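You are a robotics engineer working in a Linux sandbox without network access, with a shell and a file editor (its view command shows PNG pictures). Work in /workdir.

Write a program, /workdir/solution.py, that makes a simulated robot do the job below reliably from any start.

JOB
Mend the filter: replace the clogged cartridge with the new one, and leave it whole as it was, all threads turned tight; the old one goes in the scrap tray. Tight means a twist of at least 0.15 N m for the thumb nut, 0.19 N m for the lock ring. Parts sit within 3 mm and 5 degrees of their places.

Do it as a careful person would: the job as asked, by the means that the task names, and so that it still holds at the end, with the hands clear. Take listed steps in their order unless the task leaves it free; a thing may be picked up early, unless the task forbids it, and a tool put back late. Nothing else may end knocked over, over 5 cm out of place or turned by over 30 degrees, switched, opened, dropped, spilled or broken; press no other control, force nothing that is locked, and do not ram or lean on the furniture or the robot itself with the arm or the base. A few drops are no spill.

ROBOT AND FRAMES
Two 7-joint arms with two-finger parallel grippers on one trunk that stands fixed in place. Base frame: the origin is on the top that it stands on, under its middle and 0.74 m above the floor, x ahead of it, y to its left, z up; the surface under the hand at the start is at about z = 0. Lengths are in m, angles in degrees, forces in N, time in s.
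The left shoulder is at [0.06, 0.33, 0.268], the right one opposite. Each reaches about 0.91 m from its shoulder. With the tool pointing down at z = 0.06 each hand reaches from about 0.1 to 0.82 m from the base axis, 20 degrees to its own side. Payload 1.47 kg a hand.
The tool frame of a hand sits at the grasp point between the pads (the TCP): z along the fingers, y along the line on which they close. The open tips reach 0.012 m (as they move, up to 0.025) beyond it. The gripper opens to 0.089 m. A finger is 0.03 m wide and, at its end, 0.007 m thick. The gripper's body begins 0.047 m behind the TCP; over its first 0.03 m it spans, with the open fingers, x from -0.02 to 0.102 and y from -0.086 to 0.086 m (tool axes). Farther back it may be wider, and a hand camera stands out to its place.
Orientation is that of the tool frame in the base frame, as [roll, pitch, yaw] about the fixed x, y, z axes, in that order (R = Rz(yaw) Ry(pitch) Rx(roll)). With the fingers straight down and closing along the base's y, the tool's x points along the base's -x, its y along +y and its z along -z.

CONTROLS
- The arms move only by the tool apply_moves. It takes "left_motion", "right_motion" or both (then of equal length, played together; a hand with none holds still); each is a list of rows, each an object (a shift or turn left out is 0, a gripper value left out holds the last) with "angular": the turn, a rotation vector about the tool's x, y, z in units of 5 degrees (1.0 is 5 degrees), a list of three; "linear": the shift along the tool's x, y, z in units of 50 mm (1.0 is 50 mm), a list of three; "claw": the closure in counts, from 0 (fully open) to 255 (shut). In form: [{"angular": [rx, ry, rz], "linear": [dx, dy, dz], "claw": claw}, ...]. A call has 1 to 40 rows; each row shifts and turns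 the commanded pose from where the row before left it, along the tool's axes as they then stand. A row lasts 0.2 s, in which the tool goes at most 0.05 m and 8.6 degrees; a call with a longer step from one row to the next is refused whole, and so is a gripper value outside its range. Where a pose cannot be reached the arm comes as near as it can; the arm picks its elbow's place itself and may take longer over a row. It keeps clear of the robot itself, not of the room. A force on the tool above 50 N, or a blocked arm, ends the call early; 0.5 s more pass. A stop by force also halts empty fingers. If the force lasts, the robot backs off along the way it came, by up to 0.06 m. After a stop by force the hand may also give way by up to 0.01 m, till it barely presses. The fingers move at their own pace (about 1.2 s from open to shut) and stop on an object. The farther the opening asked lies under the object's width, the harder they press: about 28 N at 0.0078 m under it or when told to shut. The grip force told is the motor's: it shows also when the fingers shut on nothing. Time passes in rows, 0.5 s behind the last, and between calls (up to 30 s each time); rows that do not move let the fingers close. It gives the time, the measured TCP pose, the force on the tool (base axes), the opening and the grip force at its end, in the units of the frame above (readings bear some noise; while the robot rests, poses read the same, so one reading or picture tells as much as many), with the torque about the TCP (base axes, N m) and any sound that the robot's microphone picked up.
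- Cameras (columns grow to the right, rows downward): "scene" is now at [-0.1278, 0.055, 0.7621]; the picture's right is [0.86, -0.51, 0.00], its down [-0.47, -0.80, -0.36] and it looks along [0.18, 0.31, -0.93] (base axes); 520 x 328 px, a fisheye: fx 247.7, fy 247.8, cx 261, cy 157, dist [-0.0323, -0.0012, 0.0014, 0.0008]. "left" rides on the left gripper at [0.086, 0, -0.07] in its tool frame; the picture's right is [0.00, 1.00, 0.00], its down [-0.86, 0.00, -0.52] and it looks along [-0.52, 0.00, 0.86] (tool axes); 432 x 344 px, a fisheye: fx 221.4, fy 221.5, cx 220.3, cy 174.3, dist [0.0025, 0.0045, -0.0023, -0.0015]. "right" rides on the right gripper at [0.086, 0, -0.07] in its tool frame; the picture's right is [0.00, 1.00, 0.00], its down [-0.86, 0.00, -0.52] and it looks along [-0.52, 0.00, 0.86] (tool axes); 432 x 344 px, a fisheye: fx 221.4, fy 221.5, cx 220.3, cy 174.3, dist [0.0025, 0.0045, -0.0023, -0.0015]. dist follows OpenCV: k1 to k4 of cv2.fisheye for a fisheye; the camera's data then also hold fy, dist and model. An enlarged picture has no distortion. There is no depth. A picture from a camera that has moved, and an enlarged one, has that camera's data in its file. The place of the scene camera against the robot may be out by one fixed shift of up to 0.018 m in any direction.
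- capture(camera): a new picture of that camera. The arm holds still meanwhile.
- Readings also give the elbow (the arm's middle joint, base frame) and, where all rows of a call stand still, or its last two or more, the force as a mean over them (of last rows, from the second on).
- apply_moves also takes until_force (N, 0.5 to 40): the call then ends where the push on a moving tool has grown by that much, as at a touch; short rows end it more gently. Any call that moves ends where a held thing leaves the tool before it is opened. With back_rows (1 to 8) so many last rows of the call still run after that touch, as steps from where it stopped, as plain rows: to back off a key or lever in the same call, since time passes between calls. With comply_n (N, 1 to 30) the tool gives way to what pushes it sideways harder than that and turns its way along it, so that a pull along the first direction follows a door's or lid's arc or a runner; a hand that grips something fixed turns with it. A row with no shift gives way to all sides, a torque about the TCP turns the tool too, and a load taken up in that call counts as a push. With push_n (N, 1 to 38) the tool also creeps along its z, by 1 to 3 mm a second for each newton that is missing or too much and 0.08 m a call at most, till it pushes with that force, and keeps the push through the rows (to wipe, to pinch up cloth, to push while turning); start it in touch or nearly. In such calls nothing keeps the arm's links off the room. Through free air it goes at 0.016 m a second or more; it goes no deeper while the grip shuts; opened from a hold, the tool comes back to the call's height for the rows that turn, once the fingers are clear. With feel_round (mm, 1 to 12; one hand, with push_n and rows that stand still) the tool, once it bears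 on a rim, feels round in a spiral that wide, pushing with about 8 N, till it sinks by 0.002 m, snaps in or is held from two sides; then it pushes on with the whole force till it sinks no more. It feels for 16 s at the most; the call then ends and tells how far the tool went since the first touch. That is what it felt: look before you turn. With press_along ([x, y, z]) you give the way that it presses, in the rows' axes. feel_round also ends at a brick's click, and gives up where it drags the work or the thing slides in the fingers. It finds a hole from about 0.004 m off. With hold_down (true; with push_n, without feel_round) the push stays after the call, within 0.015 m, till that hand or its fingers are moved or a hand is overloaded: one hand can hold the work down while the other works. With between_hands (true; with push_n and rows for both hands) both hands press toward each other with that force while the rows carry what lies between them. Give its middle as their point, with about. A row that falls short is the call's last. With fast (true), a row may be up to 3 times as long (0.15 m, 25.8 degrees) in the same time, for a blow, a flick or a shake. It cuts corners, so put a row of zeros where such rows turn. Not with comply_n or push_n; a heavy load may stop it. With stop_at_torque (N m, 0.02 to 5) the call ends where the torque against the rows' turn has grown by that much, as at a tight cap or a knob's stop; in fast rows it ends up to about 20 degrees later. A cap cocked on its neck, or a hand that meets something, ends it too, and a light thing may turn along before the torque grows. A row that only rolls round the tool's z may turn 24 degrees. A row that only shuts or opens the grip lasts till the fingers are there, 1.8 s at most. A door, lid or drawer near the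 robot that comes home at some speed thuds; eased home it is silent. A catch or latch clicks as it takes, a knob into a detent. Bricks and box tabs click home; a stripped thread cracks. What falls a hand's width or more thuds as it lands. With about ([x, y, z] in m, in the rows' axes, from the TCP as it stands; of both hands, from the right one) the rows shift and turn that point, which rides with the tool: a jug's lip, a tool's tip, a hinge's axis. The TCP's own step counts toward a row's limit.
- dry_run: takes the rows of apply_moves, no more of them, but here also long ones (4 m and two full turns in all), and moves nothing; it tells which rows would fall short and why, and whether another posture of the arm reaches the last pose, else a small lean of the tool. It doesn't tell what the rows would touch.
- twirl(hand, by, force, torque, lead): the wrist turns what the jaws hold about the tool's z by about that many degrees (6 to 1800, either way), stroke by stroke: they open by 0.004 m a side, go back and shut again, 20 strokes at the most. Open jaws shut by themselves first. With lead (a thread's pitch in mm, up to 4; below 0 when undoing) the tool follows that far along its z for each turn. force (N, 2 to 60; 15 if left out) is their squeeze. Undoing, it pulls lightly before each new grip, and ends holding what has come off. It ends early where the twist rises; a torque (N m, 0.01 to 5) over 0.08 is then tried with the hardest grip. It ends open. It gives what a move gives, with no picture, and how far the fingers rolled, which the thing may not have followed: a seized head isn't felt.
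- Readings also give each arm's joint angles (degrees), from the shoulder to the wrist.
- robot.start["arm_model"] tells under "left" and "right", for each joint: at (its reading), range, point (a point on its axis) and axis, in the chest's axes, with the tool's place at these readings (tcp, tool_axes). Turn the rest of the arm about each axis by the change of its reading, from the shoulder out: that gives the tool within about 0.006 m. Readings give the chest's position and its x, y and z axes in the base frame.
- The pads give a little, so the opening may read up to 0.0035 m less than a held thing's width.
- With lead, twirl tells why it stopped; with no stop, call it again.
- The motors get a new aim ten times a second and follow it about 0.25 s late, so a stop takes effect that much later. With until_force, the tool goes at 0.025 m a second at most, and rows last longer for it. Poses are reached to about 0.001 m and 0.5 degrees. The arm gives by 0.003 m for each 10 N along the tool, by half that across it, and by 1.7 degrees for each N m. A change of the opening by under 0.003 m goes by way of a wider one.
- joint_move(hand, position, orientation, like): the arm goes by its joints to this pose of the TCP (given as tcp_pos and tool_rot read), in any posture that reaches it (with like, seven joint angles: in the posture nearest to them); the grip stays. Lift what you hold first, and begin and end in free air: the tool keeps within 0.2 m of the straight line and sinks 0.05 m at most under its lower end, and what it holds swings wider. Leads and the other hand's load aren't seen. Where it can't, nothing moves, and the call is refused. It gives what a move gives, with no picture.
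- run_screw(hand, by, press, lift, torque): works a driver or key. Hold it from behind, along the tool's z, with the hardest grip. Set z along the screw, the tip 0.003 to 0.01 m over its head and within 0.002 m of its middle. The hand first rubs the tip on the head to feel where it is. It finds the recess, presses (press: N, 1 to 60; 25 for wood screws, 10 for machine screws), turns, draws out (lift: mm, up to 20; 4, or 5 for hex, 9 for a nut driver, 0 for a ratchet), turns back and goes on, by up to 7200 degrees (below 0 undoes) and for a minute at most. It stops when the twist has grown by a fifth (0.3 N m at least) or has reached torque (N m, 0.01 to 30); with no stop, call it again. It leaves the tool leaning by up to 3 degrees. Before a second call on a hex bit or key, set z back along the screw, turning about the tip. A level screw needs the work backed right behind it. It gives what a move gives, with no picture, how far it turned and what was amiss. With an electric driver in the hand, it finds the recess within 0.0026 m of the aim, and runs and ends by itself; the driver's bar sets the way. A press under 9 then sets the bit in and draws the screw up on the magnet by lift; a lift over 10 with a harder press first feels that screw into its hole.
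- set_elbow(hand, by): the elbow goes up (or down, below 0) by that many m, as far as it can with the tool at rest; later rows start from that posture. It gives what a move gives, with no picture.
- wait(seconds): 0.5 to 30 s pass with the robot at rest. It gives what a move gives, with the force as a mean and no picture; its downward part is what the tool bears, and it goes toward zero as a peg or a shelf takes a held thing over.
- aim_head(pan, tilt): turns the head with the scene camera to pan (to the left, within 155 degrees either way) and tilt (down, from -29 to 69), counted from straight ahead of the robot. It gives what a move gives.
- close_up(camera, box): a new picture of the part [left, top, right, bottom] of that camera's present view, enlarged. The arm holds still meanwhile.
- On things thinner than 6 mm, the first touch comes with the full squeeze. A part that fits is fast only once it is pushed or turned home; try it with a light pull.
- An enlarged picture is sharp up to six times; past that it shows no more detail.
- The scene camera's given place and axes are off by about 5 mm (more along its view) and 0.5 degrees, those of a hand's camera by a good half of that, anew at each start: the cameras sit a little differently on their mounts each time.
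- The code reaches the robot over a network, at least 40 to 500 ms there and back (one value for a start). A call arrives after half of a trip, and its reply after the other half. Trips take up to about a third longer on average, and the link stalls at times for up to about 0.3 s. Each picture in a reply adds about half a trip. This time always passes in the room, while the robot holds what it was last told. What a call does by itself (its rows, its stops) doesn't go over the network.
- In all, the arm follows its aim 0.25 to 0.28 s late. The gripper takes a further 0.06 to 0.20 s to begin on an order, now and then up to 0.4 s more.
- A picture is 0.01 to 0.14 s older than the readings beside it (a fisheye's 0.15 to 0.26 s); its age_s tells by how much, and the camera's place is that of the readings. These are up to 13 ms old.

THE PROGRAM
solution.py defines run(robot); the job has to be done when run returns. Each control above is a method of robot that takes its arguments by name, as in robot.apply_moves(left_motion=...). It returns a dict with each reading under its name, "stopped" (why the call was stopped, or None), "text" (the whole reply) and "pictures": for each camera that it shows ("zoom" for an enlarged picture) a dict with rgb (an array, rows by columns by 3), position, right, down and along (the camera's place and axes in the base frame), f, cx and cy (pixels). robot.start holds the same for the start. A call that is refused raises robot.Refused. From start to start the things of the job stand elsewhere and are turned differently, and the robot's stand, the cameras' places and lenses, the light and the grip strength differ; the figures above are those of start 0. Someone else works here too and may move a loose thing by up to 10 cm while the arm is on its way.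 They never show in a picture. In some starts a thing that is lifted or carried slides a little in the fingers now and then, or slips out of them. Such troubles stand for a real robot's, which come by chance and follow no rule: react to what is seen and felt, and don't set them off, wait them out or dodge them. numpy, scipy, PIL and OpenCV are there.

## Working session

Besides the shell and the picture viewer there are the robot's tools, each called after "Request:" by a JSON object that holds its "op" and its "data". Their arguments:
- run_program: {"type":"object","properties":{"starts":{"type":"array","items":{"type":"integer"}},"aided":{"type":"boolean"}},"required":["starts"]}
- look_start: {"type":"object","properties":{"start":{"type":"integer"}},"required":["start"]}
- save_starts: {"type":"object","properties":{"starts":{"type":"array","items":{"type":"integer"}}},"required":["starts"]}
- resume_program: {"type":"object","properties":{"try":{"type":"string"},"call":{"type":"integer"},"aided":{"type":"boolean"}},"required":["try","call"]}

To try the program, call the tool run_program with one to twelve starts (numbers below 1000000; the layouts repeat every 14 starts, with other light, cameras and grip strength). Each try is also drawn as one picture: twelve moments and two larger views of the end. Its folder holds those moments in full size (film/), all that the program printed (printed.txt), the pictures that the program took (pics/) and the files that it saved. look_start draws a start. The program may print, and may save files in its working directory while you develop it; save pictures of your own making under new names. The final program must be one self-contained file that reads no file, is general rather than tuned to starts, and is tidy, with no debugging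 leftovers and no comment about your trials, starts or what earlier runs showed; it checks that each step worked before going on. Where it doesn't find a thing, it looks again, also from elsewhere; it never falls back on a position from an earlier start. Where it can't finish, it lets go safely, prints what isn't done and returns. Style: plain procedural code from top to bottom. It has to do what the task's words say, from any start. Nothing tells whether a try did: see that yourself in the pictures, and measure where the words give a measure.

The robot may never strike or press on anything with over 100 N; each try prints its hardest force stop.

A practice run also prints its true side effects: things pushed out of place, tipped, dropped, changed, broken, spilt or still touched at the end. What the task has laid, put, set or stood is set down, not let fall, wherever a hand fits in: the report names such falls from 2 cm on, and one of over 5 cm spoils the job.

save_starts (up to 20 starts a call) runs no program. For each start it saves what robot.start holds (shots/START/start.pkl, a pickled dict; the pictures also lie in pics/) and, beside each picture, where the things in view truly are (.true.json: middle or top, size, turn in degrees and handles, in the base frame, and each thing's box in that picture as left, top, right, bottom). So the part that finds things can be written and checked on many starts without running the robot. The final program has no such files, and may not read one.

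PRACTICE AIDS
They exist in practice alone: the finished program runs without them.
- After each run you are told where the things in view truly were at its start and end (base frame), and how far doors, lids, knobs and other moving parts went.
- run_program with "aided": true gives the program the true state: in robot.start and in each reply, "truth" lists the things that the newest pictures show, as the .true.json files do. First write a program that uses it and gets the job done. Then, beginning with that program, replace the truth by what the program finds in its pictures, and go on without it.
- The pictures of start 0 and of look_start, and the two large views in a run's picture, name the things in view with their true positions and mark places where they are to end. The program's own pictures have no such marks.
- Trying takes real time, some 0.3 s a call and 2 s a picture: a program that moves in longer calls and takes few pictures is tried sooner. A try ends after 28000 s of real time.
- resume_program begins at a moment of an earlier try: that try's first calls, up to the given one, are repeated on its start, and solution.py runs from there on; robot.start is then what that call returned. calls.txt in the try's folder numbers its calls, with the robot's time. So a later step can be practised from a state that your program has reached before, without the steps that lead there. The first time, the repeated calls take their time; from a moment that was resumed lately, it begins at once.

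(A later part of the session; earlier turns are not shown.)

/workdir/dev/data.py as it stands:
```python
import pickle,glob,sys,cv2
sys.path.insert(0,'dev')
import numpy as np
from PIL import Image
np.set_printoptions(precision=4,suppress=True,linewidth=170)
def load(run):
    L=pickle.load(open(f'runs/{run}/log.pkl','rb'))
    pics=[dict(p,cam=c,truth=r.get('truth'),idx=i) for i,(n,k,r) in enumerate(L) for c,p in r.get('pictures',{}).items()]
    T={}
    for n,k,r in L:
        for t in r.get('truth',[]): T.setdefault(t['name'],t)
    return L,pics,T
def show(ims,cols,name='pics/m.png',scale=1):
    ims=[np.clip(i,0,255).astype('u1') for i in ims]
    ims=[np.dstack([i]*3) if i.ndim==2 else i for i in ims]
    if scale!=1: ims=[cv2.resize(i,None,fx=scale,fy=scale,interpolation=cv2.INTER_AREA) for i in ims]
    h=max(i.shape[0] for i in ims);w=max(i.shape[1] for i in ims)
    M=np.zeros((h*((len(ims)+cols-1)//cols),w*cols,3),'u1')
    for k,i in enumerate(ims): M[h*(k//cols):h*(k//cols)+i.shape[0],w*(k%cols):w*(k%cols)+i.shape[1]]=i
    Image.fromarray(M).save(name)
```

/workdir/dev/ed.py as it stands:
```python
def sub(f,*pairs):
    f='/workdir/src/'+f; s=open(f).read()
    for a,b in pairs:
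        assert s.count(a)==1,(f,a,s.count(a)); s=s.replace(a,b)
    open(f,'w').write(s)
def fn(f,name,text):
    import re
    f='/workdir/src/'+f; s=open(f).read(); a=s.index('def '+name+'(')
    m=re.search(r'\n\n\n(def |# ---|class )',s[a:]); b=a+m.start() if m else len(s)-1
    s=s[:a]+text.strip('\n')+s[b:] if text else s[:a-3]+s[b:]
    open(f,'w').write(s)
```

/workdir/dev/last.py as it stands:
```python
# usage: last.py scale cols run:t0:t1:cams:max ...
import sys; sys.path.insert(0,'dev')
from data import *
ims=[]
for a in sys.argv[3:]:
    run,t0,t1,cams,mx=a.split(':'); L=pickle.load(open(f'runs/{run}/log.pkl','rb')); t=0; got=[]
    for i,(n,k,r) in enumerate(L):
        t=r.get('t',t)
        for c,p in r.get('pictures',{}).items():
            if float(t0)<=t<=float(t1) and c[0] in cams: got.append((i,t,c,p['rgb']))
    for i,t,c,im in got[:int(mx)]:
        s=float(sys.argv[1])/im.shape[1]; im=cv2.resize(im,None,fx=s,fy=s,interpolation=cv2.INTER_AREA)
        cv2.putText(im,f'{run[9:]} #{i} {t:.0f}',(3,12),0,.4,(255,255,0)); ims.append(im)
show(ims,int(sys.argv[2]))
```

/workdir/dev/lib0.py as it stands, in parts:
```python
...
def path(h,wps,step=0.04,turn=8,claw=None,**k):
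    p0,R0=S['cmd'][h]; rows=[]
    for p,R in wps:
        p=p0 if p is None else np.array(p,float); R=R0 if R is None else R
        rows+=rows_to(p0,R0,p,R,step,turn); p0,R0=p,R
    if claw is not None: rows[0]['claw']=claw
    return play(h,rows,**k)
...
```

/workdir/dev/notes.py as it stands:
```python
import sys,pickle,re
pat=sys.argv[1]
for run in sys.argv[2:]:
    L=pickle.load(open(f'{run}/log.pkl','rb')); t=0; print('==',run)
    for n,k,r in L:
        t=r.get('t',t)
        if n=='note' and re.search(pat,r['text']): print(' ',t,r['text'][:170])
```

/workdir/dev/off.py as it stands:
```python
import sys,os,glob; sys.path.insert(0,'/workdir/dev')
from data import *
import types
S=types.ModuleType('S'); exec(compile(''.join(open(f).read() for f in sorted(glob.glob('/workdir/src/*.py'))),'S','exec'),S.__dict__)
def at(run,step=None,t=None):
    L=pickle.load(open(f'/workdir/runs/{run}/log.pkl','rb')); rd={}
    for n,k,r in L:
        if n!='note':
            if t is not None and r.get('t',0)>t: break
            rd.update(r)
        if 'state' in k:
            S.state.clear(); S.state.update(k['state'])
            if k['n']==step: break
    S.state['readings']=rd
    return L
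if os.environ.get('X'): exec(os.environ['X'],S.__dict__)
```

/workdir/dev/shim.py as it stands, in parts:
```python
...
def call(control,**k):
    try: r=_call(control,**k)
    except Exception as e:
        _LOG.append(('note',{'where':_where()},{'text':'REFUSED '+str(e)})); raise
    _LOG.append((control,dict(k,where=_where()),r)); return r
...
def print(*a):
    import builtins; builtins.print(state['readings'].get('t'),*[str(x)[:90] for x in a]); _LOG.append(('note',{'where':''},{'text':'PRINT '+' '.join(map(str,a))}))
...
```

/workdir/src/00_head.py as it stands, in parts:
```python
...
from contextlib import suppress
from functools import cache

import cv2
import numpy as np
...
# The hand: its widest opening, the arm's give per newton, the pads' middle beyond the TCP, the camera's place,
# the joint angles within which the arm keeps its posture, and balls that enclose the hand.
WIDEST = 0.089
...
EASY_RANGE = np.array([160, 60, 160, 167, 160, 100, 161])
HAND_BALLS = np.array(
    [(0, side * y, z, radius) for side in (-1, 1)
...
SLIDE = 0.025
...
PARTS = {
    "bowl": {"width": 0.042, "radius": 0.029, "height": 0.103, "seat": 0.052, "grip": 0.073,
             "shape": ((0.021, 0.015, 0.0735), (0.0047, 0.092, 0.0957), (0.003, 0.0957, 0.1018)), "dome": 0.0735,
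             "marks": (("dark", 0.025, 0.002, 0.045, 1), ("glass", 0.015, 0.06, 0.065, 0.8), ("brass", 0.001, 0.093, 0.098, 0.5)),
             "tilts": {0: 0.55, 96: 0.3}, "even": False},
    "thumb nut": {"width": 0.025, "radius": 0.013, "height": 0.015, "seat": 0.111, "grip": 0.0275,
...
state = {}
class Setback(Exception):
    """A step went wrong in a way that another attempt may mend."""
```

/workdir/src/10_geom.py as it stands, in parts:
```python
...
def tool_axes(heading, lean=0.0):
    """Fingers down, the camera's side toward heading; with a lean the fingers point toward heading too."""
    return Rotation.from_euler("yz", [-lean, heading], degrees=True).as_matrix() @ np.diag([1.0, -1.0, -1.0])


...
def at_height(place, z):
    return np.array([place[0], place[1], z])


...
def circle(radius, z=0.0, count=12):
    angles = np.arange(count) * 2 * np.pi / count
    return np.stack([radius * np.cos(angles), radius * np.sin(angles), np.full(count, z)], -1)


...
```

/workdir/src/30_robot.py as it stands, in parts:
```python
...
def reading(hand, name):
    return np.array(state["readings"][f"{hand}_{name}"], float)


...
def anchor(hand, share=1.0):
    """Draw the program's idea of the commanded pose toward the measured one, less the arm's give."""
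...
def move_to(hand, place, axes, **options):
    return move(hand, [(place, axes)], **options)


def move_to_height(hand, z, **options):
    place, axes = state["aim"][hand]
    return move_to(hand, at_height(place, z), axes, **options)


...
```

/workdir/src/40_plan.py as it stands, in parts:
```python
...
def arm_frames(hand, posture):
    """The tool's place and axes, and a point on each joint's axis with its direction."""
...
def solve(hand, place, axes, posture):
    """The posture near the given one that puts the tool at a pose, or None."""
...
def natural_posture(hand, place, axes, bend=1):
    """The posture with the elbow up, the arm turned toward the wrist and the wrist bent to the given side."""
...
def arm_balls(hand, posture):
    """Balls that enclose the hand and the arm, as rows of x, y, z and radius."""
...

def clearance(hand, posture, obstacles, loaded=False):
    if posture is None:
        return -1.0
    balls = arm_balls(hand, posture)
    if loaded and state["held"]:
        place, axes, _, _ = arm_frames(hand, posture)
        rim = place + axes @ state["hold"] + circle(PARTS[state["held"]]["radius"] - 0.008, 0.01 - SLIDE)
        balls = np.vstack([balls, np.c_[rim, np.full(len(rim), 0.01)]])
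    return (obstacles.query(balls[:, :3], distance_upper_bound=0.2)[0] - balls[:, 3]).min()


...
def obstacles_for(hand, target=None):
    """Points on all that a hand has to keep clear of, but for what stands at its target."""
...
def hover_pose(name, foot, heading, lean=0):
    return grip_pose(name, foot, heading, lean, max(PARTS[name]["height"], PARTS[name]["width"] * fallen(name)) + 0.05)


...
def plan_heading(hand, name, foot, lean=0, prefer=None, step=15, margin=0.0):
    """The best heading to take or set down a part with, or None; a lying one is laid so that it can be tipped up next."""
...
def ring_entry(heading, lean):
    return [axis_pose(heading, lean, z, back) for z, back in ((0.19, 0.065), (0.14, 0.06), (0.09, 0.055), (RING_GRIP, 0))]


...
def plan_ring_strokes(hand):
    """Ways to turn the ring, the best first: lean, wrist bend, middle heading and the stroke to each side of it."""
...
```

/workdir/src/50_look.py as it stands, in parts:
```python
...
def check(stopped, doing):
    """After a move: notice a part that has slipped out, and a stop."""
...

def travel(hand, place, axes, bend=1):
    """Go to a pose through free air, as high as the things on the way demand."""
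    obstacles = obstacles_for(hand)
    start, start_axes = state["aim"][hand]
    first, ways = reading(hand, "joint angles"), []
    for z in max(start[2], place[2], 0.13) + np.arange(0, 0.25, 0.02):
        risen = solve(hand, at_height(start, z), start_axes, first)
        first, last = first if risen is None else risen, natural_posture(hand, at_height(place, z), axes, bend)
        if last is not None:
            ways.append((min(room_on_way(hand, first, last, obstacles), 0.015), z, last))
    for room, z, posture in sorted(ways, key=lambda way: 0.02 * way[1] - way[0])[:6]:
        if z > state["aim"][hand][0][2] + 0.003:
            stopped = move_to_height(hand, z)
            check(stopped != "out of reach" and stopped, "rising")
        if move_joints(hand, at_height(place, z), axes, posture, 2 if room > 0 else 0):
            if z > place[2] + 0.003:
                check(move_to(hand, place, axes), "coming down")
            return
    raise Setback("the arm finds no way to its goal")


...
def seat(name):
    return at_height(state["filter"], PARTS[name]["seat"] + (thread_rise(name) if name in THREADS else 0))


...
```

```bash
cd /workdir && python dev/notes.py '^ROOM|REFUSED' runs/024_* | cut -c1-200; cat > dev/moved.py <<'EOF'
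import sys,pickle,numpy as np
for run in sys.argv[1:]:
    L=pickle.load(open(f'{run}/log.pkl','rb')); t=0; last={}
    for n,k,r in L:
        t=r.get('t',t)
        for x in r.get('truth',[]):
            if 'centre' in x and ('leaflet' in x['name'] or 'tray' in x['name']):
                c=np.array(x['centre']); o=last.get(x['name'])
                if o is not None and np.linalg.norm(c-o[1])>.0025: print(run[5:],x['name'],o[0],t,o[1],c)
                last[x['name']]=t,c
EOF
python dev/moved.py runs/024_*; python dev/trace.py 024_start43 305 340 J | cut -c1-170 | grep -v PRINT
```

```text
== runs/024_start42
  73.1 ROOM -0.079 take_off_bowl/work_ring/reach_ring/travel/travel [0.28 0.33 0.28] [ 17. -52.   0. 150.   0.  82. 122.]>[ -40.    4.    0.  132. -145.  -89.   29.]
  342.3 ROOM -0.078 ake_off_bowl/set_aside/take/approach/travel/travel [0.28 0.26 0.36] [-129.   24.  106.  121. -153.  -90.   63.]>[ 18. -48.   0. 133.   0.  95. -77.]
  1231.5 ROOM -0.083 work_ring/reach_ring/travel/travel [0.28 0.33 0.29] [  18.  -52.   -0.  148.    0.   84. -100.]>[ -40.    3.    1.  131. -144.  -91.   30.]
  1513.9 ROOM -0.103 park/travel/travel [0.28 0.3  0.39] [-124.   25.  105.  116. -153.  -92.   68.]>[   8.  -47.    0.  128.    0.   99. -102.]
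== runs/024_start43
  58.4 ROOM -0.071 take_off_bowl/work_ring/reach_ring/travel/travel [0.27 0.19 0.21] [ 18. -52.  -0. 159.  -0.  73. 103.]>[ 61.  23.   0. 118. 152. -89. -21.]
  310.9 ROOM -0.045 ake_off_bowl/set_aside/take/approach/travel/travel [0.28 0.26 0.34] [118.  38. -85. 105. 168. -95. -68.]>[ 18. -49.   0. 137.   0.  92. 103.]
  310.9 REFUSED it found no way there; nothing moved
  312.0 ROOM -0.045 ake_off_bowl/set_aside/take/approach/travel/travel [0.28 0.26 0.36] [118.  51. -99. 103. 175. -95. -85.]>[ 18. -48.   0. 133.   0.  95. 103.]
  312.0 REFUSED it found no way there; nothing moved
  313.0 ROOM -0.045 ake_off_bowl/set_aside/take/approach/travel/travel [0.28 0.26 0.42] [118.  51. -99. 103. 175. -95. -85.]>[ 18. -43.   0. 120.   0. 103. 103.]
  313.0 REFUSED it found no way there; nothing moved
  314.0 ROOM -0.046 ake_off_bowl/set_aside/take/approach/travel/travel [0.28 0.26 0.38] [118.  50. -99. 103. 175. -95. -85.]>[ 18. -47.   0. 129.   0.  98. 103.]
  314.0 REFUSED it found no way there; nothing moved
  315.0 ROOM -0.046 ake_off_bowl/set_aside/take/approach/travel/travel [0.28 0.26 0.4 ] [ 118.   52. -101.  103.  176.  -95.  -87.]>[ 18. -45.   0. 124.   0. 101. 103.]
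  315.0 REFUSED it found no way there; nothing moved
  316.0 ROOM -0.045 ake_off_bowl/set_aside/take/approach/travel/travel [0.28 0.26 0.44] [ 117.   51. -101.  102.  175.  -95.  -87.]>[ 18. -42.   0. 116.   0. 106. 103.]
  316.0 REFUSED it found no way there; nothing moved
  331.1 ROOM -0.137 withdraw/park/travel/travel [0.28 0.3  0.37] [ 118.   51. -101.  102.  175.  -95.  -87.]>[   8.  -48.    0.  131.    0.   97. -102.]
== runs/024_start45
  63.8 ROOM -0.054 take_off_bowl/work_ring/reach_ring/travel/travel [0.28 0.33 0.27] [ 18. -51.  -1. 149.  -0.  82. 110.]>[ -40.    4.    0.  132. -145.  -89.   29.]
  306.2 ROOM -0.051 ake_off_bowl/set_aside/take/approach/travel/travel [0.28 0.26 0.34] [-126.   22.  101.  123. -153.  -88.   58.]>[ 18. -49.   0. 137.   0.  92. -77.]
  685.7 REFUSED it found no way there; nothing moved
  1187.9 ROOM -0.053 work_ring/reach_ring/travel/travel [0.28 0.33 0.29] [ 19. -52.  -1. 148.  -1.  84. -52.]>[ -40.    3.    1.  131. -144.  -91.   30.]
  1443.6 ROOM -0.121 park/travel/travel [0.28 0.3  0.35] [-127.   21.  102.  122. -152.  -90.   58.]>[   8.  -50.    0.  136.    0.   94. -102.]
== runs/024_start48
== runs/024_start49
== runs/024_start50
== runs/024_start53
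== runs/024_start54
024_start42 filter leaflet 73.1 77.6 [0.472 0.14  0.133] [0.46  0.058 0.133]
024_start42 filter leaflet 759.0 762.4 [0.46  0.058 0.133] [0.466 0.059 0.133]
024_start42 filter leaflet 1231.5 1239.3 [0.466 0.059 0.133] [ 0.343 -0.035  0.133]
024_start48 scrap tray 658.1 659.5 [0.214 0.282 0.018] [0.215 0.286 0.018]
024_start54 filter leaflet 511.0 513.9 [ 0.488 -0.014  0.133] [ 0.494 -0.018  0.133]
191 305 work_ring/leave_ring/set_opening p278.2,254.3,74.1 y106 F0,0,1 Tz0.01 w72.9 J46,42,0,118,156,-73,-10
192 309 work_ring/leave_ring p270.2,190.5,189.8 y84 F-1,0,0 Tz0.01 w72.9 J56,26,6,118,151,-87,-17
193 311 avel/travel/move_to_height/move_to p269.8,189.7,346.5 y85 F-0,0,-0 Tz-0.01 w72.9 J118,38,-85,105,168,-95,-68
     ROOM -0.045 ake_off_bowl/set_aside/take/approach/travel/travel [0.28 0.26 0.34] [118.  38. -85. 105. 168. -95. -68.]>[ 18. -49.   0. 137.   0.  92. 103.]
     REFUSED it found no way there; nothing moved
194 312 avel/travel/move_to_height/move_to p269.9,191.6,364.9 y85 F0,-0,1 Tz0.00 w72.9 J118,51,-99,103,175,-95,-85
     ROOM -0.045 ake_off_bowl/set_aside/take/approach/travel/travel [0.28 0.26 0.36] [118.  51. -99. 103. 175. -95. -85.]>[ 18. -48.   0. 133.   0.  95. 103.]
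     REFUSED it found no way there; nothing moved
195 313 avel/travel/move_to_height/move_to p270.0,191.8,364.8 y85 F1,-1,-1 Tz0.00 w72.9 J118,51,-99,103,175,-95,-85 OOR
     ROOM -0.045 ake_off_bowl/set_aside/take/approach/travel/travel [0.28 0.26 0.42] [118.  51. -99. 103. 175. -95. -85.]>[ 18. -43.   0. 120.   0. 103. 103.]
     REFUSED it found no way there; nothing moved
196 314 avel/travel/move_to_height/move_to p270.6,192.5,367.7 y85 F0,-0,0 Tz-0.01 w72.9 J118,50,-99,103,175,-95,-85 OOR
     ROOM -0.046 ake_off_bowl/set_aside/take/approach/travel/travel [0.28 0.26 0.38] [118.  50. -99. 103. 175. -95. -85.]>[ 18. -47.   0. 129.   0.  98. 103.]
     REFUSED it found no way there; nothing moved
197 315 avel/travel/move_to_height/move_to p270.5,194.1,370.7 y85 F-0,-1,-0 Tz-0.01 w72.9 J118,52,-101,103,176,-95,-87 OOR
     ROOM -0.046 ake_off_bowl/set_aside/take/approach/travel/travel [0.28 0.26 0.4 ] [ 118.   52. -101.  103.  176.  -95.  -87.]>[ 18. -45.   0. 124.   0. 101. 103.]
     REFUSED it found no way there; nothing moved
198 316 avel/travel/move_to_height/move_to p271.4,194.6,373.8 y85 F-1,-0,0 Tz0.01 w72.9 J117,51,-101,102,175,-95,-87 OOR
     ROOM -0.045 ake_off_bowl/set_aside/take/approach/travel/travel [0.28 0.26 0.44] [ 117.   51. -101.  102.  175.  -95.  -87.]>[ 18. -42.   0. 116.   0. 106. 103.]
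     REFUSED it found no way there; nothing moved
199 331 set_opening p271.3,194.6,373.7 y84 F0,-0,-1 Tz-0.01 w87.7 J118,51,-101,102,175,-95,-87
     ROOM -0.137 withdraw/park/travel/travel [0.28 0.3  0.37] [ 118.   51. -101.  102.  175.  -95.  -87.]>[   8.  -48.    0.  131.    0.   97. -102.]
200 337 vel/travel/move_joints/move_joints p280.6,300.0,373.8 y-110 F0,-0,-0 Tz0.04 w87.7 J9,-48,-0,131,-0,97,-101
201 338 park/travel/travel/move_to p279.5,298.4,349.2 y-110 F-1,0,-0 Tz0.01 w87.7 J9,-50,-0,136,-0,94,-102
```

```bash
cd /workdir && python dev/last.py 300 4 024_start53:640:650:z:1 024_start49:684:700:lz:3 024_start45:560:570:lz:2 024_start45:572:653:z:4 024_start54:505:512:lz:2; python dev/trace.py 024_start53 640 720 cartridge | grep -E "STOP|measure" | cut -c1-130|head -14; python dev/trace.py 024_start45 516 700 "thumb nut"| grep -E "STOP|measure|\[thumb" | sed 's/\[0.2771.*//; s/^.*\(STOP\|\[thumb\)/\1/' | cut -c1-130;  python dev/trace.py 024_start54 505 520 J "thumb nut"| cut -c1-170; python dev/trace.py 024_start49 684 700 cartridge| cut -c1-150
```

```text
     measure new cartridge guess [ 0.2382  0.1468 -0.    ] -> [ 0.2398  0.1479 -0.    ] axis 1.08 [-0.74 -0.67  0.  ] [ 0.1675 -0.
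400 653 fetch/take/move_to p242.4,149.3,37.4 y42 F-1,1,2 Tz-0.01 w46.8 STOP row 13: touch [cartri [0.24, 0.149, 0.013] y131.0 t90]
     measure new cartridge guess [ 0.2398  0.1479 -0.    ] -> [ 0.2395  0.1484 -0.    ] axis 1.07 [-0.74 -0.67  0.  ] [ 0.1675 -0.
408 663 fetch/take/move_to p242.1,149.9,37.5 y42 F-1,1,3 Tz-0.05 w46.8 STOP row 13: touch
     measure new cartridge guess [ 0.2395  0.1484 -0.    ] -> [ 0.2392  0.1481 -0.    ] axis 1.00 [-0.75 -0.66  0.  ] [ 0.1675 -0.
416 674 fetch/take/move_to p242.8,151.8,35.7 y42 F-0,1,1 Tz-0.01 w46.8 STOP row 13: touch
     measure new cartridge guess [ 0.2392  0.1481 -0.    ] -> [ 0.2392  0.1482 -0.    ] axis 1.00 [-0.75 -0.66  0.  ] [ 0.1675 -0.
424 684 fetch/take/move_to p243.9,151.0,35.7 y41 F-1,0,2 Tz-0.01 w46.8 STOP row 13: touch
     measure new cartridge guess [ 0.2392  0.1482 -0.    ] -> [ 0.2392  0.1482 -0.    ] axis 0.91 [-0.76 -0.65  0.  ] [ 0.1675 -0.
432 695 fetch/take/move_to p244.3,153.3,32.8 y41 F0,-0,-0 Tz-0.01 w46.8 STOP row 13: touch
     measure new cartridge guess [ 0.2392  0.1482 -0.    ] -> [ 0.2389  0.1484 -0.    ] axis 0.95 [0.75 0.66 0.  ] [ 0.1675 -0.012
440 705 fetch/take/move_to p244.7,153.3,32.5 y41 F0,0,-0 Tz0.00 w46.8 STOP row 13: touch
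     measure new cartridge guess [ 0.2389  0.1484 -0.    ] -> [ 0.2405  0.1491 -0.    ] axis 1.13 [-0.76 -0.65  0.  ] [ 0.1675 -0.
448 719 fetch/take/move_to p242.4,150.5,37.2 y-139 F0,-0,-0 Tz-0.01 w46.8 STOP row 13: touch
[thumb  [0.254, 0.208, 0.01] y65.0 t36]
     measure thumb nut guess [ 0.256  0.205 -0.   ] -> [0.2546 0.2037 0.    ] axis 0.91 [0. 0. 1.] [0.277 0.26  0.   ] shift [ 0.0
     measure thumb nut guess [ 0.277  0.223 -0.   ] -> [ 0.2789  0.2299 -0.    ] axis 0.68 [-0.07 -1.    0.  ] [0.277 0.26  0.   ]
     measure thumb nut guess [0.2546 0.2037 0.    ] -> [ 0.2548  0.2071 -0.    ] axis 0.87 [-0.97 -0.24  0.  ] [0.277 0.26  0.   ]
     measure thumb nut guess [ 0.2548  0.2071 -0.    ] -> [ 0.2565  0.2092 -0.    ] axis 0.64 [-0.81 -0.58  0.  ] [0.277 0.26  0. 
     measure thumb nut guess [ 0.2565  0.2092 -0.    ] -> [ 0.2539  0.2081 -0.    ] axis 0.86 [-0.54 -0.84  0.  ] [0.277 0.26  0. 
     measure thumb nut guess [ 0.2539  0.2081 -0.    ] -> [ 0.2552  0.2073 -0.    ] axis 0.80 [-0.83 -0.56  0.  ] [0.277 0.26  0. 
     measure thumb nut guess [ 0.2552  0.2073 -0.    ] -> [ 0.2566  0.2089 -0.    ] axis 0.61 [-0.81 -0.58  0.  ] [0.277 0.26  0. 
STOP row 4: touch
     measure thumb nut guess [ 0.2566  0.2089 -0.    ] -> [ 0.2561  0.2097 -0.    ] axis 0.59 [-0.65 -0.76  0.  ] [0.277 0.26  0. 
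     measure thumb nut guess [ 0.2561  0.2097 -0.    ] -> [ 0.2575  0.2078 -0.    ] axis 0.74 [-0.96 -0.29  0.  ] [0.277 0.26  0. 
     measure thumb nut guess [ 0.2575  0.2078 -0.    ] -> [ 0.257   0.2089 -0.    ] axis 0.62 [-0.83 -0.56  0.  ] [0.277 0.26  0. 
     measure thumb nut guess [ 0.257   0.2089 -0.    ] -> [ 0.2536  0.2056 -0.    ] axis 0.66 [0.47 0.88 0.  ] [0.277 0.26  0.   ]
     measure thumb nut guess [ 0.2536  0.2056 -0.    ] -> [0.2542 0.2036 0.    ] axis 0.47 [0. 0. 1.] [0.277 0.26  0.   ] shift [ 
     measure thumb nut guess [ 0.255  0.204 -0.   ] -> [0.2544 0.2032 0.    ] axis 0.75 [0. 0. 1.] [0.277 0.26  0.   ] shift [ 0.0
     measure thumb nut guess [ 0.276  0.223 -0.   ] -> [ 0.2779  0.2278 -0.    ] axis 0.60 [ 0.07 -1.    0.  ] [0.277 0.26  0.   ]
     measure thumb nut guess [ 0.253  0.206 -0.   ] -> [0.2544 0.208  0.    ] axis 0.66 [0. 0. 1.] [0.277 0.26  0.   ] shift [ 0.0
     measure thumb nut guess [ 0.276  0.297 -0.   ] -> [ 0.2839  0.293  -0.    ] axis 0.73 [-0.03  1.    0.  ] [0.277 0.26  0.   ]
     measure thumb nut guess [ 0.48   0.094 -0.   ] -> [ 0.4851  0.0884 -0.    ] axis 0.52 [0.44 0.9  0.  ] [0.277 0.26  0.   ] sh
     measure thumb nut guess [ 0.254  0.203 -0.   ] -> [0.2545 0.2031 0.    ] axis 0.72 [0. 0. 1.] [0.277 0.26  0.   ] shift [ 0.0
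     measure thumb nut guess [ 0.28   0.223 -0.   ] -> [ 0.2818  0.2274 -0.    ] axis 0.58 [-0.07 -1.    0.  ] [0.277 0.26  0.   ]
     measure thumb nut guess [0.2544 0.2032 0.    ] -> [ 0.2549  0.2071 -0.    ] axis 0.90 [-0.97 -0.23  0.  ] [0.277 0.26  0.   ]
     measure thumb nut guess [ 0.2549  0.2071 -0.    ] -> [0.2539 0.2047 0.    ] axis 0.74 [0. 0. 1.] [0.277 0.26  0.   ] shift [ 
     measure thumb nut guess [0.2539 0.2047 0.    ] -> [ 0.2539  0.2084 -0.    ] axis 0.83 [-0.53 -0.85  0.  ] [0.277 0.26  0.   ]
     measure thumb nut guess [ 0.2539  0.2084 -0.    ] -> [ 0.2552  0.2078 -0.    ] axis 0.81 [-0.58 -0.81  0.  ] [0.277 0.26  0. 
[thumb  [0.248, 0.208, 0.011] y75.0 t38]
[thumb  [0.253, 0.207, 0.039] y75.0 t37]
[thumb  [0.252, 0.208, 0.112] y75.0 t37]
[thumb  [0.247, 0.172, 0.117] y161.0 t21]
[thumb  [0.226, 0.142, 0.119] y-105.0 t49]
[thumb  [0.225, 0.143, 0.077] y-104.0 t49]
[thumb  [0.227, 0.141, 0.031] y-104.0 t49]
[thumb  [0.227, 0.141, 0.018] y-104.0 t49]
[thumb  [0.233, 0.147, 0.008] y-132.0 t0]
302 506 vel/travel/move_joints/move_joints p412.2,89.3,299.5 y-176 F-1,-0,-0 Tz0.01 w88.9 J42,-19,-2,128,-12,61,-131 [thumb  [0.416, 0.09, 0.008] y47.0 t0]
303 508 ake/approach/travel/travel/move_to p413.8,89.7,64.9 y-176 F1,0,0 Tz-0.02 w88.9 J38,5,-2,146,-28,20,-115
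304 510 et_aside/take/approach/set_opening p413.4,89.7,65.2 y-176 F0,0,-0 Tz0.01 w45.5 J38,4,-3,146,-29,20,-114
     measure thumb nut guess [0.4156 0.0896 0.    ] -> [0.416  0.0893 0.    ] axis 1.02 [0. 0. 1.] [0.2382 0.0581 0.    ] shift [ 0.0016 -0.0009 -0.0049]
308 514 set_aside/take/move_to p413.1,88.4,29.9 y-176 F-1,0,2 Tz-0.01 w45.6 J39,11,-5,146,-37,14,-106
309 516 set_aside/take/set_opening p413.7,88.3,29.8 y-176 F-1,0,-0 Tz-0.02 w24.8 J39,11,-5,145,-37,14,-106 [thumb  [0.417, 0.089, 0.008] y47.0 t1]
310 518 /lift_clear/move_to_height/move_to p413.4,88.8,59.3 y-176 F-0,-1,-1 Tz-0.01 w24.8 J37,6,-2,146,-31,19,-112 [thumb  [0.417, 0.089, 0.037] y47.0 t1]
311 519 avel/travel/move_to_height/move_to p412.7,88.3,130.7 y-176 F-0,0,-0 Tz0.00 w24.8 J38,-6,-0,145,-20,31,-122 [thumb  [0.416, 0.089, 0.109] y47.0 t1]
385 685 avel/travel/move_to_height/move_to p206.9,211.2,301.6 y-78 F0,0,-0 Tz-0.03 w44.2 [cartri [0.375, 0.257, 0.024] y115.0 t49]
386 687 vel/travel/move_joints/move_joints p208.1,211.3,299.7 y-39 F-0,-0,0 Tz0.01 w44.2
387 688 roach/search/view_from/set_opening p208.0,211.2,299.6 y-39 F0,0,-1 Tz-0.04 w89.0
     measure new cartridge guess [ 0.381  0.262 -0.   ] -> [ 0.379   0.2625 -0.    ] axis 0.39 [-0.92 -0.39  0.  ] [0.2772 0.16   0.    ] shift [-0.00
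     measure new cartridge guess [0.237 0.028 0.   ] -> [0.235 0.028 0.   ] axis 0.35 [0. 0. 1.] [0.2772 0.16   0.    ] shift [-0.0006  0.0016  0.0035
     measure new cartridge guess [0.359 0.25  0.   ] -> [ 0.3684  0.258  -0.    ] axis 0.40 [0.92 0.39 0.  ] [0.2772 0.16   0.    ] shift [-0.0006  0.
392 700 vel/travel/move_joints/move_joints p207.8,210.8,299.7 y71 F0,-0,0 Tz-0.01 w89.0
```

View /workdir/pics/m.png

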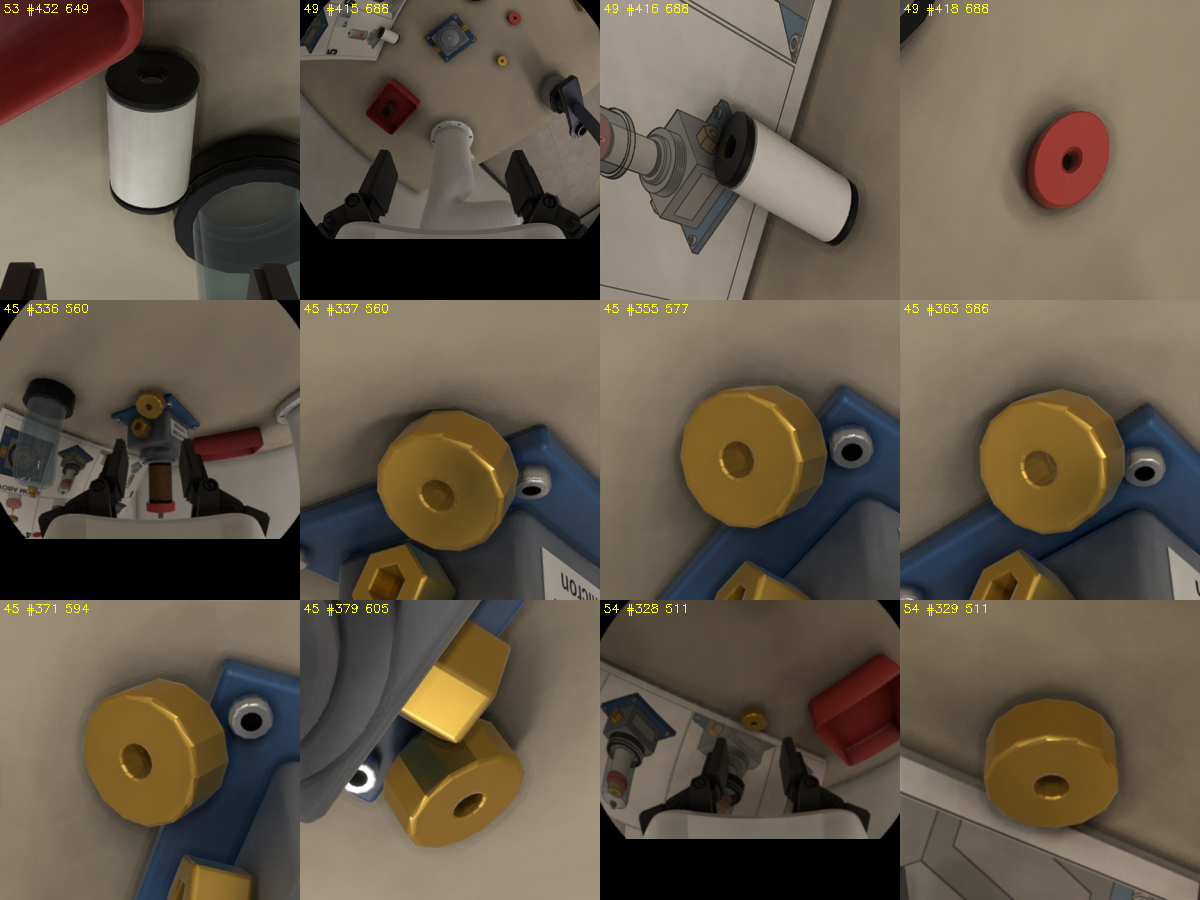

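```bash
cd /workdir && cat > /tmp/e.py <<'EOF'
import sys; sys.path.insert(0,'/workdir/dev')
from ed import *
fn('40_plan.py','clearance','''
def clearance(hand, posture, obstacles, travelling=False):
    """The arm's distance from the obstacles; on its travels the bench and the held part count too."""
    if posture is None:
        return -1.0
    balls = arm_balls(hand, posture)
    if travelling and state["held"]:
        place, axes, _, _ = arm_frames(hand, posture)
        rim = place + axes @ state["hold"] + circle(PARTS[state["held"]]["radius"] - 0.008, 0.01 - SLIDE)
        balls = np.vstack([balls, np.c_[rim, np.full(len(rim), 0.01)]])
    gaps = obstacles.query(balls[:, :3], distance_upper_bound=0.2)[0]
    return (np.minimum(gaps, balls[:, 2] if travelling else 1) - balls[:, 3]).min()
''')
fn('40_plan.py','room_on_way','''
def room_on_way(hand, postures, obstacles):
    """The least clearance on a way by the joints; the wider a leg swings, the more room it needs."""
    return min(clearance(hand, first + share * (last - first), obstacles, True) - share * (1 - share) * stray(hand, first, last) / 2
               for first, last in zip(postures, postures[1:]) for share in np.linspace(0, 1, int(abs(last - first).max() / 6) + 5))


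def stray(hand, first, last):
    """How far the tool leaves the straight line on a move by the joints."""
    start, middle, end = (arm_frames(hand, posture)[0] for posture in np.linspace(first, last, 3))
    return np.linalg.norm(middle - (start + end) / 2)


def plan_ways(hand, place, axes, bend):
    """Ways to a pose, the best first: the room on it, the height to rise to, the postures to pass and the height to arrive at."""
    obstacles = obstacles_for(hand)
    start, start_axes = state["aim"][hand]
    first, top, ways = reading(hand, "joint angles"), max(start[2], 0.13), []
    for z in top + np.arange(0, max(place[2] - top, 0) + 0.25, 0.02):
        risen = solve(hand, at_height(start, z), start_axes, first)
        if risen is not None and (z == top or abs(risen[2]) < 20):
            first, top = risen, z
        arrival = max(z, place[2])
        last = natural_posture(hand, at_height(place, arrival), axes, bend)
        if last is not None and z > place[2] - 0.02 and (not ways or abs(last[2]) < 20):
            ways.append((room_on_way(hand, [first, last], obstacles), top, [first, last], arrival))
    for _, top, (first, last), arrival in ways[:7:3]:
        for turn, (lift, fold) in product((first[0], last[0]), RAISED_ARMS):
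            if max(way[0] for way in ways) < 0.012:
                postures = [first, *(np.r_[turn, lift, 0, fold, wrist[4:]] for wrist in (first, last)), last]
                ways.append((room_on_way(hand, postures, obstacles) - 0.002, top, postures, arrival))
    return sorted(ways, key=lambda way: 0.02 * way[3] - min(way[0], 0.02))
''')
fn('50_look.py','move_joints','''
def move_joints(hand, postures, place, axes):
    """Go through the postures to a pose, in hops so short that the arm keeps to the planned way; False if one is refused."""
    hops = [posture for first, last in zip(postures, postures[1:])
            for posture in np.linspace(first, last, int(np.sqrt(stray(hand, first, last) / 0.03)) + 2)[1:]]
    for posture in hops:
        goal, goal_axes = (place, axes) if posture is hops[-1] else arm_frames(hand, posture)[:2]
        try:
            reply = call("joint_move", hand=hand, position=goal.tolist(), like=posture.tolist(),
                         orientation=Rotation.from_matrix(goal_axes).as_euler("xyz", degrees=True).tolist())
        except state["robot"].Refused:
            return False
        anchor(hand)
        check(reply["stopped"], "travelling")
    return True
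''')
fn('50_look.py','travel','''
def travel(hand, place, axes, bend=1):
    """Go to a pose through free air, as high as the things on the way demand."""
    for choice in range(4):
        for room, top, postures, arrival in plan_ways(hand, place, axes, bend)[choice:choice + 1]:
            if room < -0.015:
                break
            if top > state["aim"][hand][0][2] + 0.003:
                stopped = move_to_height(hand, top)
                check(stopped != "out of reach" and stopped, "rising")
            if move_joints(hand, postures, at_height(place, arrival), axes):
                if arrival > place[2] + 0.003:
                    check(move_to(hand, place, axes), "coming down")
                return
    raise Setback("the arm finds no way to its goal")
''')
sub('00_head.py',('from functools import cache\n','from functools import cache\nfrom itertools import product\n'),
('# the joint angles within which the arm keeps its posture, and balls that enclose the hand.','# the joint angles within which the arm keeps its posture, shoulder and elbow angles at which the wrist\n# can swing round high above the bench, and balls that enclose the hand.'),
('HAND_BALLS = np.array(','RAISED_ARMS = ((-45, 135), (-20, 100), (-45, 105))\nHAND_BALLS = np.array('))
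EOF
python /tmp/e.py; cat > dev/t_way.py <<'EOF'
import sys,time; sys.path.insert(0,'/workdir/dev')
from off import *
for run in sys.argv[1:]:
    L=at(run,step=2); st=S.state; st.update(axes=dict.fromkeys(S.PARTS,S.UP),lost=None,held=None,tried=[]); t0=time.time()
    lean,bend,mid,half=S.plan_ring_strokes('left')[0]; e=S.ring_entry(mid,lean)[0]
    w=S.plan_ways('left',*e,bend)[0]; f=lambda w:f'{w[0]:.3f} {w[1]:.2f} {w[3]:.2f} {w[2][1][:4].round() if len(w[2])>2 else ""}'
    o=f'{run} {lean,bend,mid,half} in {f(w)}'
    st['readings']['left_joint angles']=S.natural_posture('left',*e,bend); st['aim']['left']=e
    h=S.plan_heading('left','bowl',S.seat('bowl'),0,mid)
    o+=' | out '+f(S.plan_ways('left',*S.hover_pose('bowl',S.seat('bowl'),h),1)[0])+' | park '+f(S.plan_ways('left',np.array([.28,.3,.35]),S.tool_axes(-110),1)[0])
    print(o,f'{time.time()-t0:.0f}s')
EOF
python dev/t_way.py 024_start42 024_start43 024_start45 021_start4 024_start49 024_start53 024_start48
```

```text
024_start42 (55, -1, -95, 25) in 0.038 0.22 0.22 [ 17. -45.   0. 135.] | out 0.027 0.19 0.20 [-41. -45.   0. 135.] | park 0.037 0.27 0.35 [-39. -45.   0. 135.] 2s
024_start43 (55, -1, 85, 20) in 0.037 0.21 0.21 [ 18. -45.   0. 135.] | out 0.021 0.23 0.41  | park 0.022 0.23 0.55  2s
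024_start45 (55, -1, -95, 25) in 0.017 0.27 0.27  | out 0.027 0.19 0.20 [-41. -45.   0. 135.] | park 0.037 0.27 0.35 [-40. -45.   0. 135.] 2s
021_start4 (55, -1, -95, 25) in 0.037 0.22 0.22 [ 18. -45.   0. 135.] | out 0.027 0.19 0.20 [-41. -45.   0. 135.] | park 0.046 0.27 0.35 [-39. -45.   0. 135.] 2s
024_start49 (55, 1, 50, 25) in 0.038 0.24 0.24  | out 0.028 0.23 0.23  | park 0.049 0.33 0.35  2s
024_start53 (55, 1, -135, 25) in 0.034 0.23 0.23  | out 0.021 0.23 0.23  | park 0.121 0.33 0.35  2s
024_start48 (55, 1, -145, 35) in 0.033 0.24 0.24  | out 0.025 0.23 0.23  | park 0.160 0.33 0.35  2s
```

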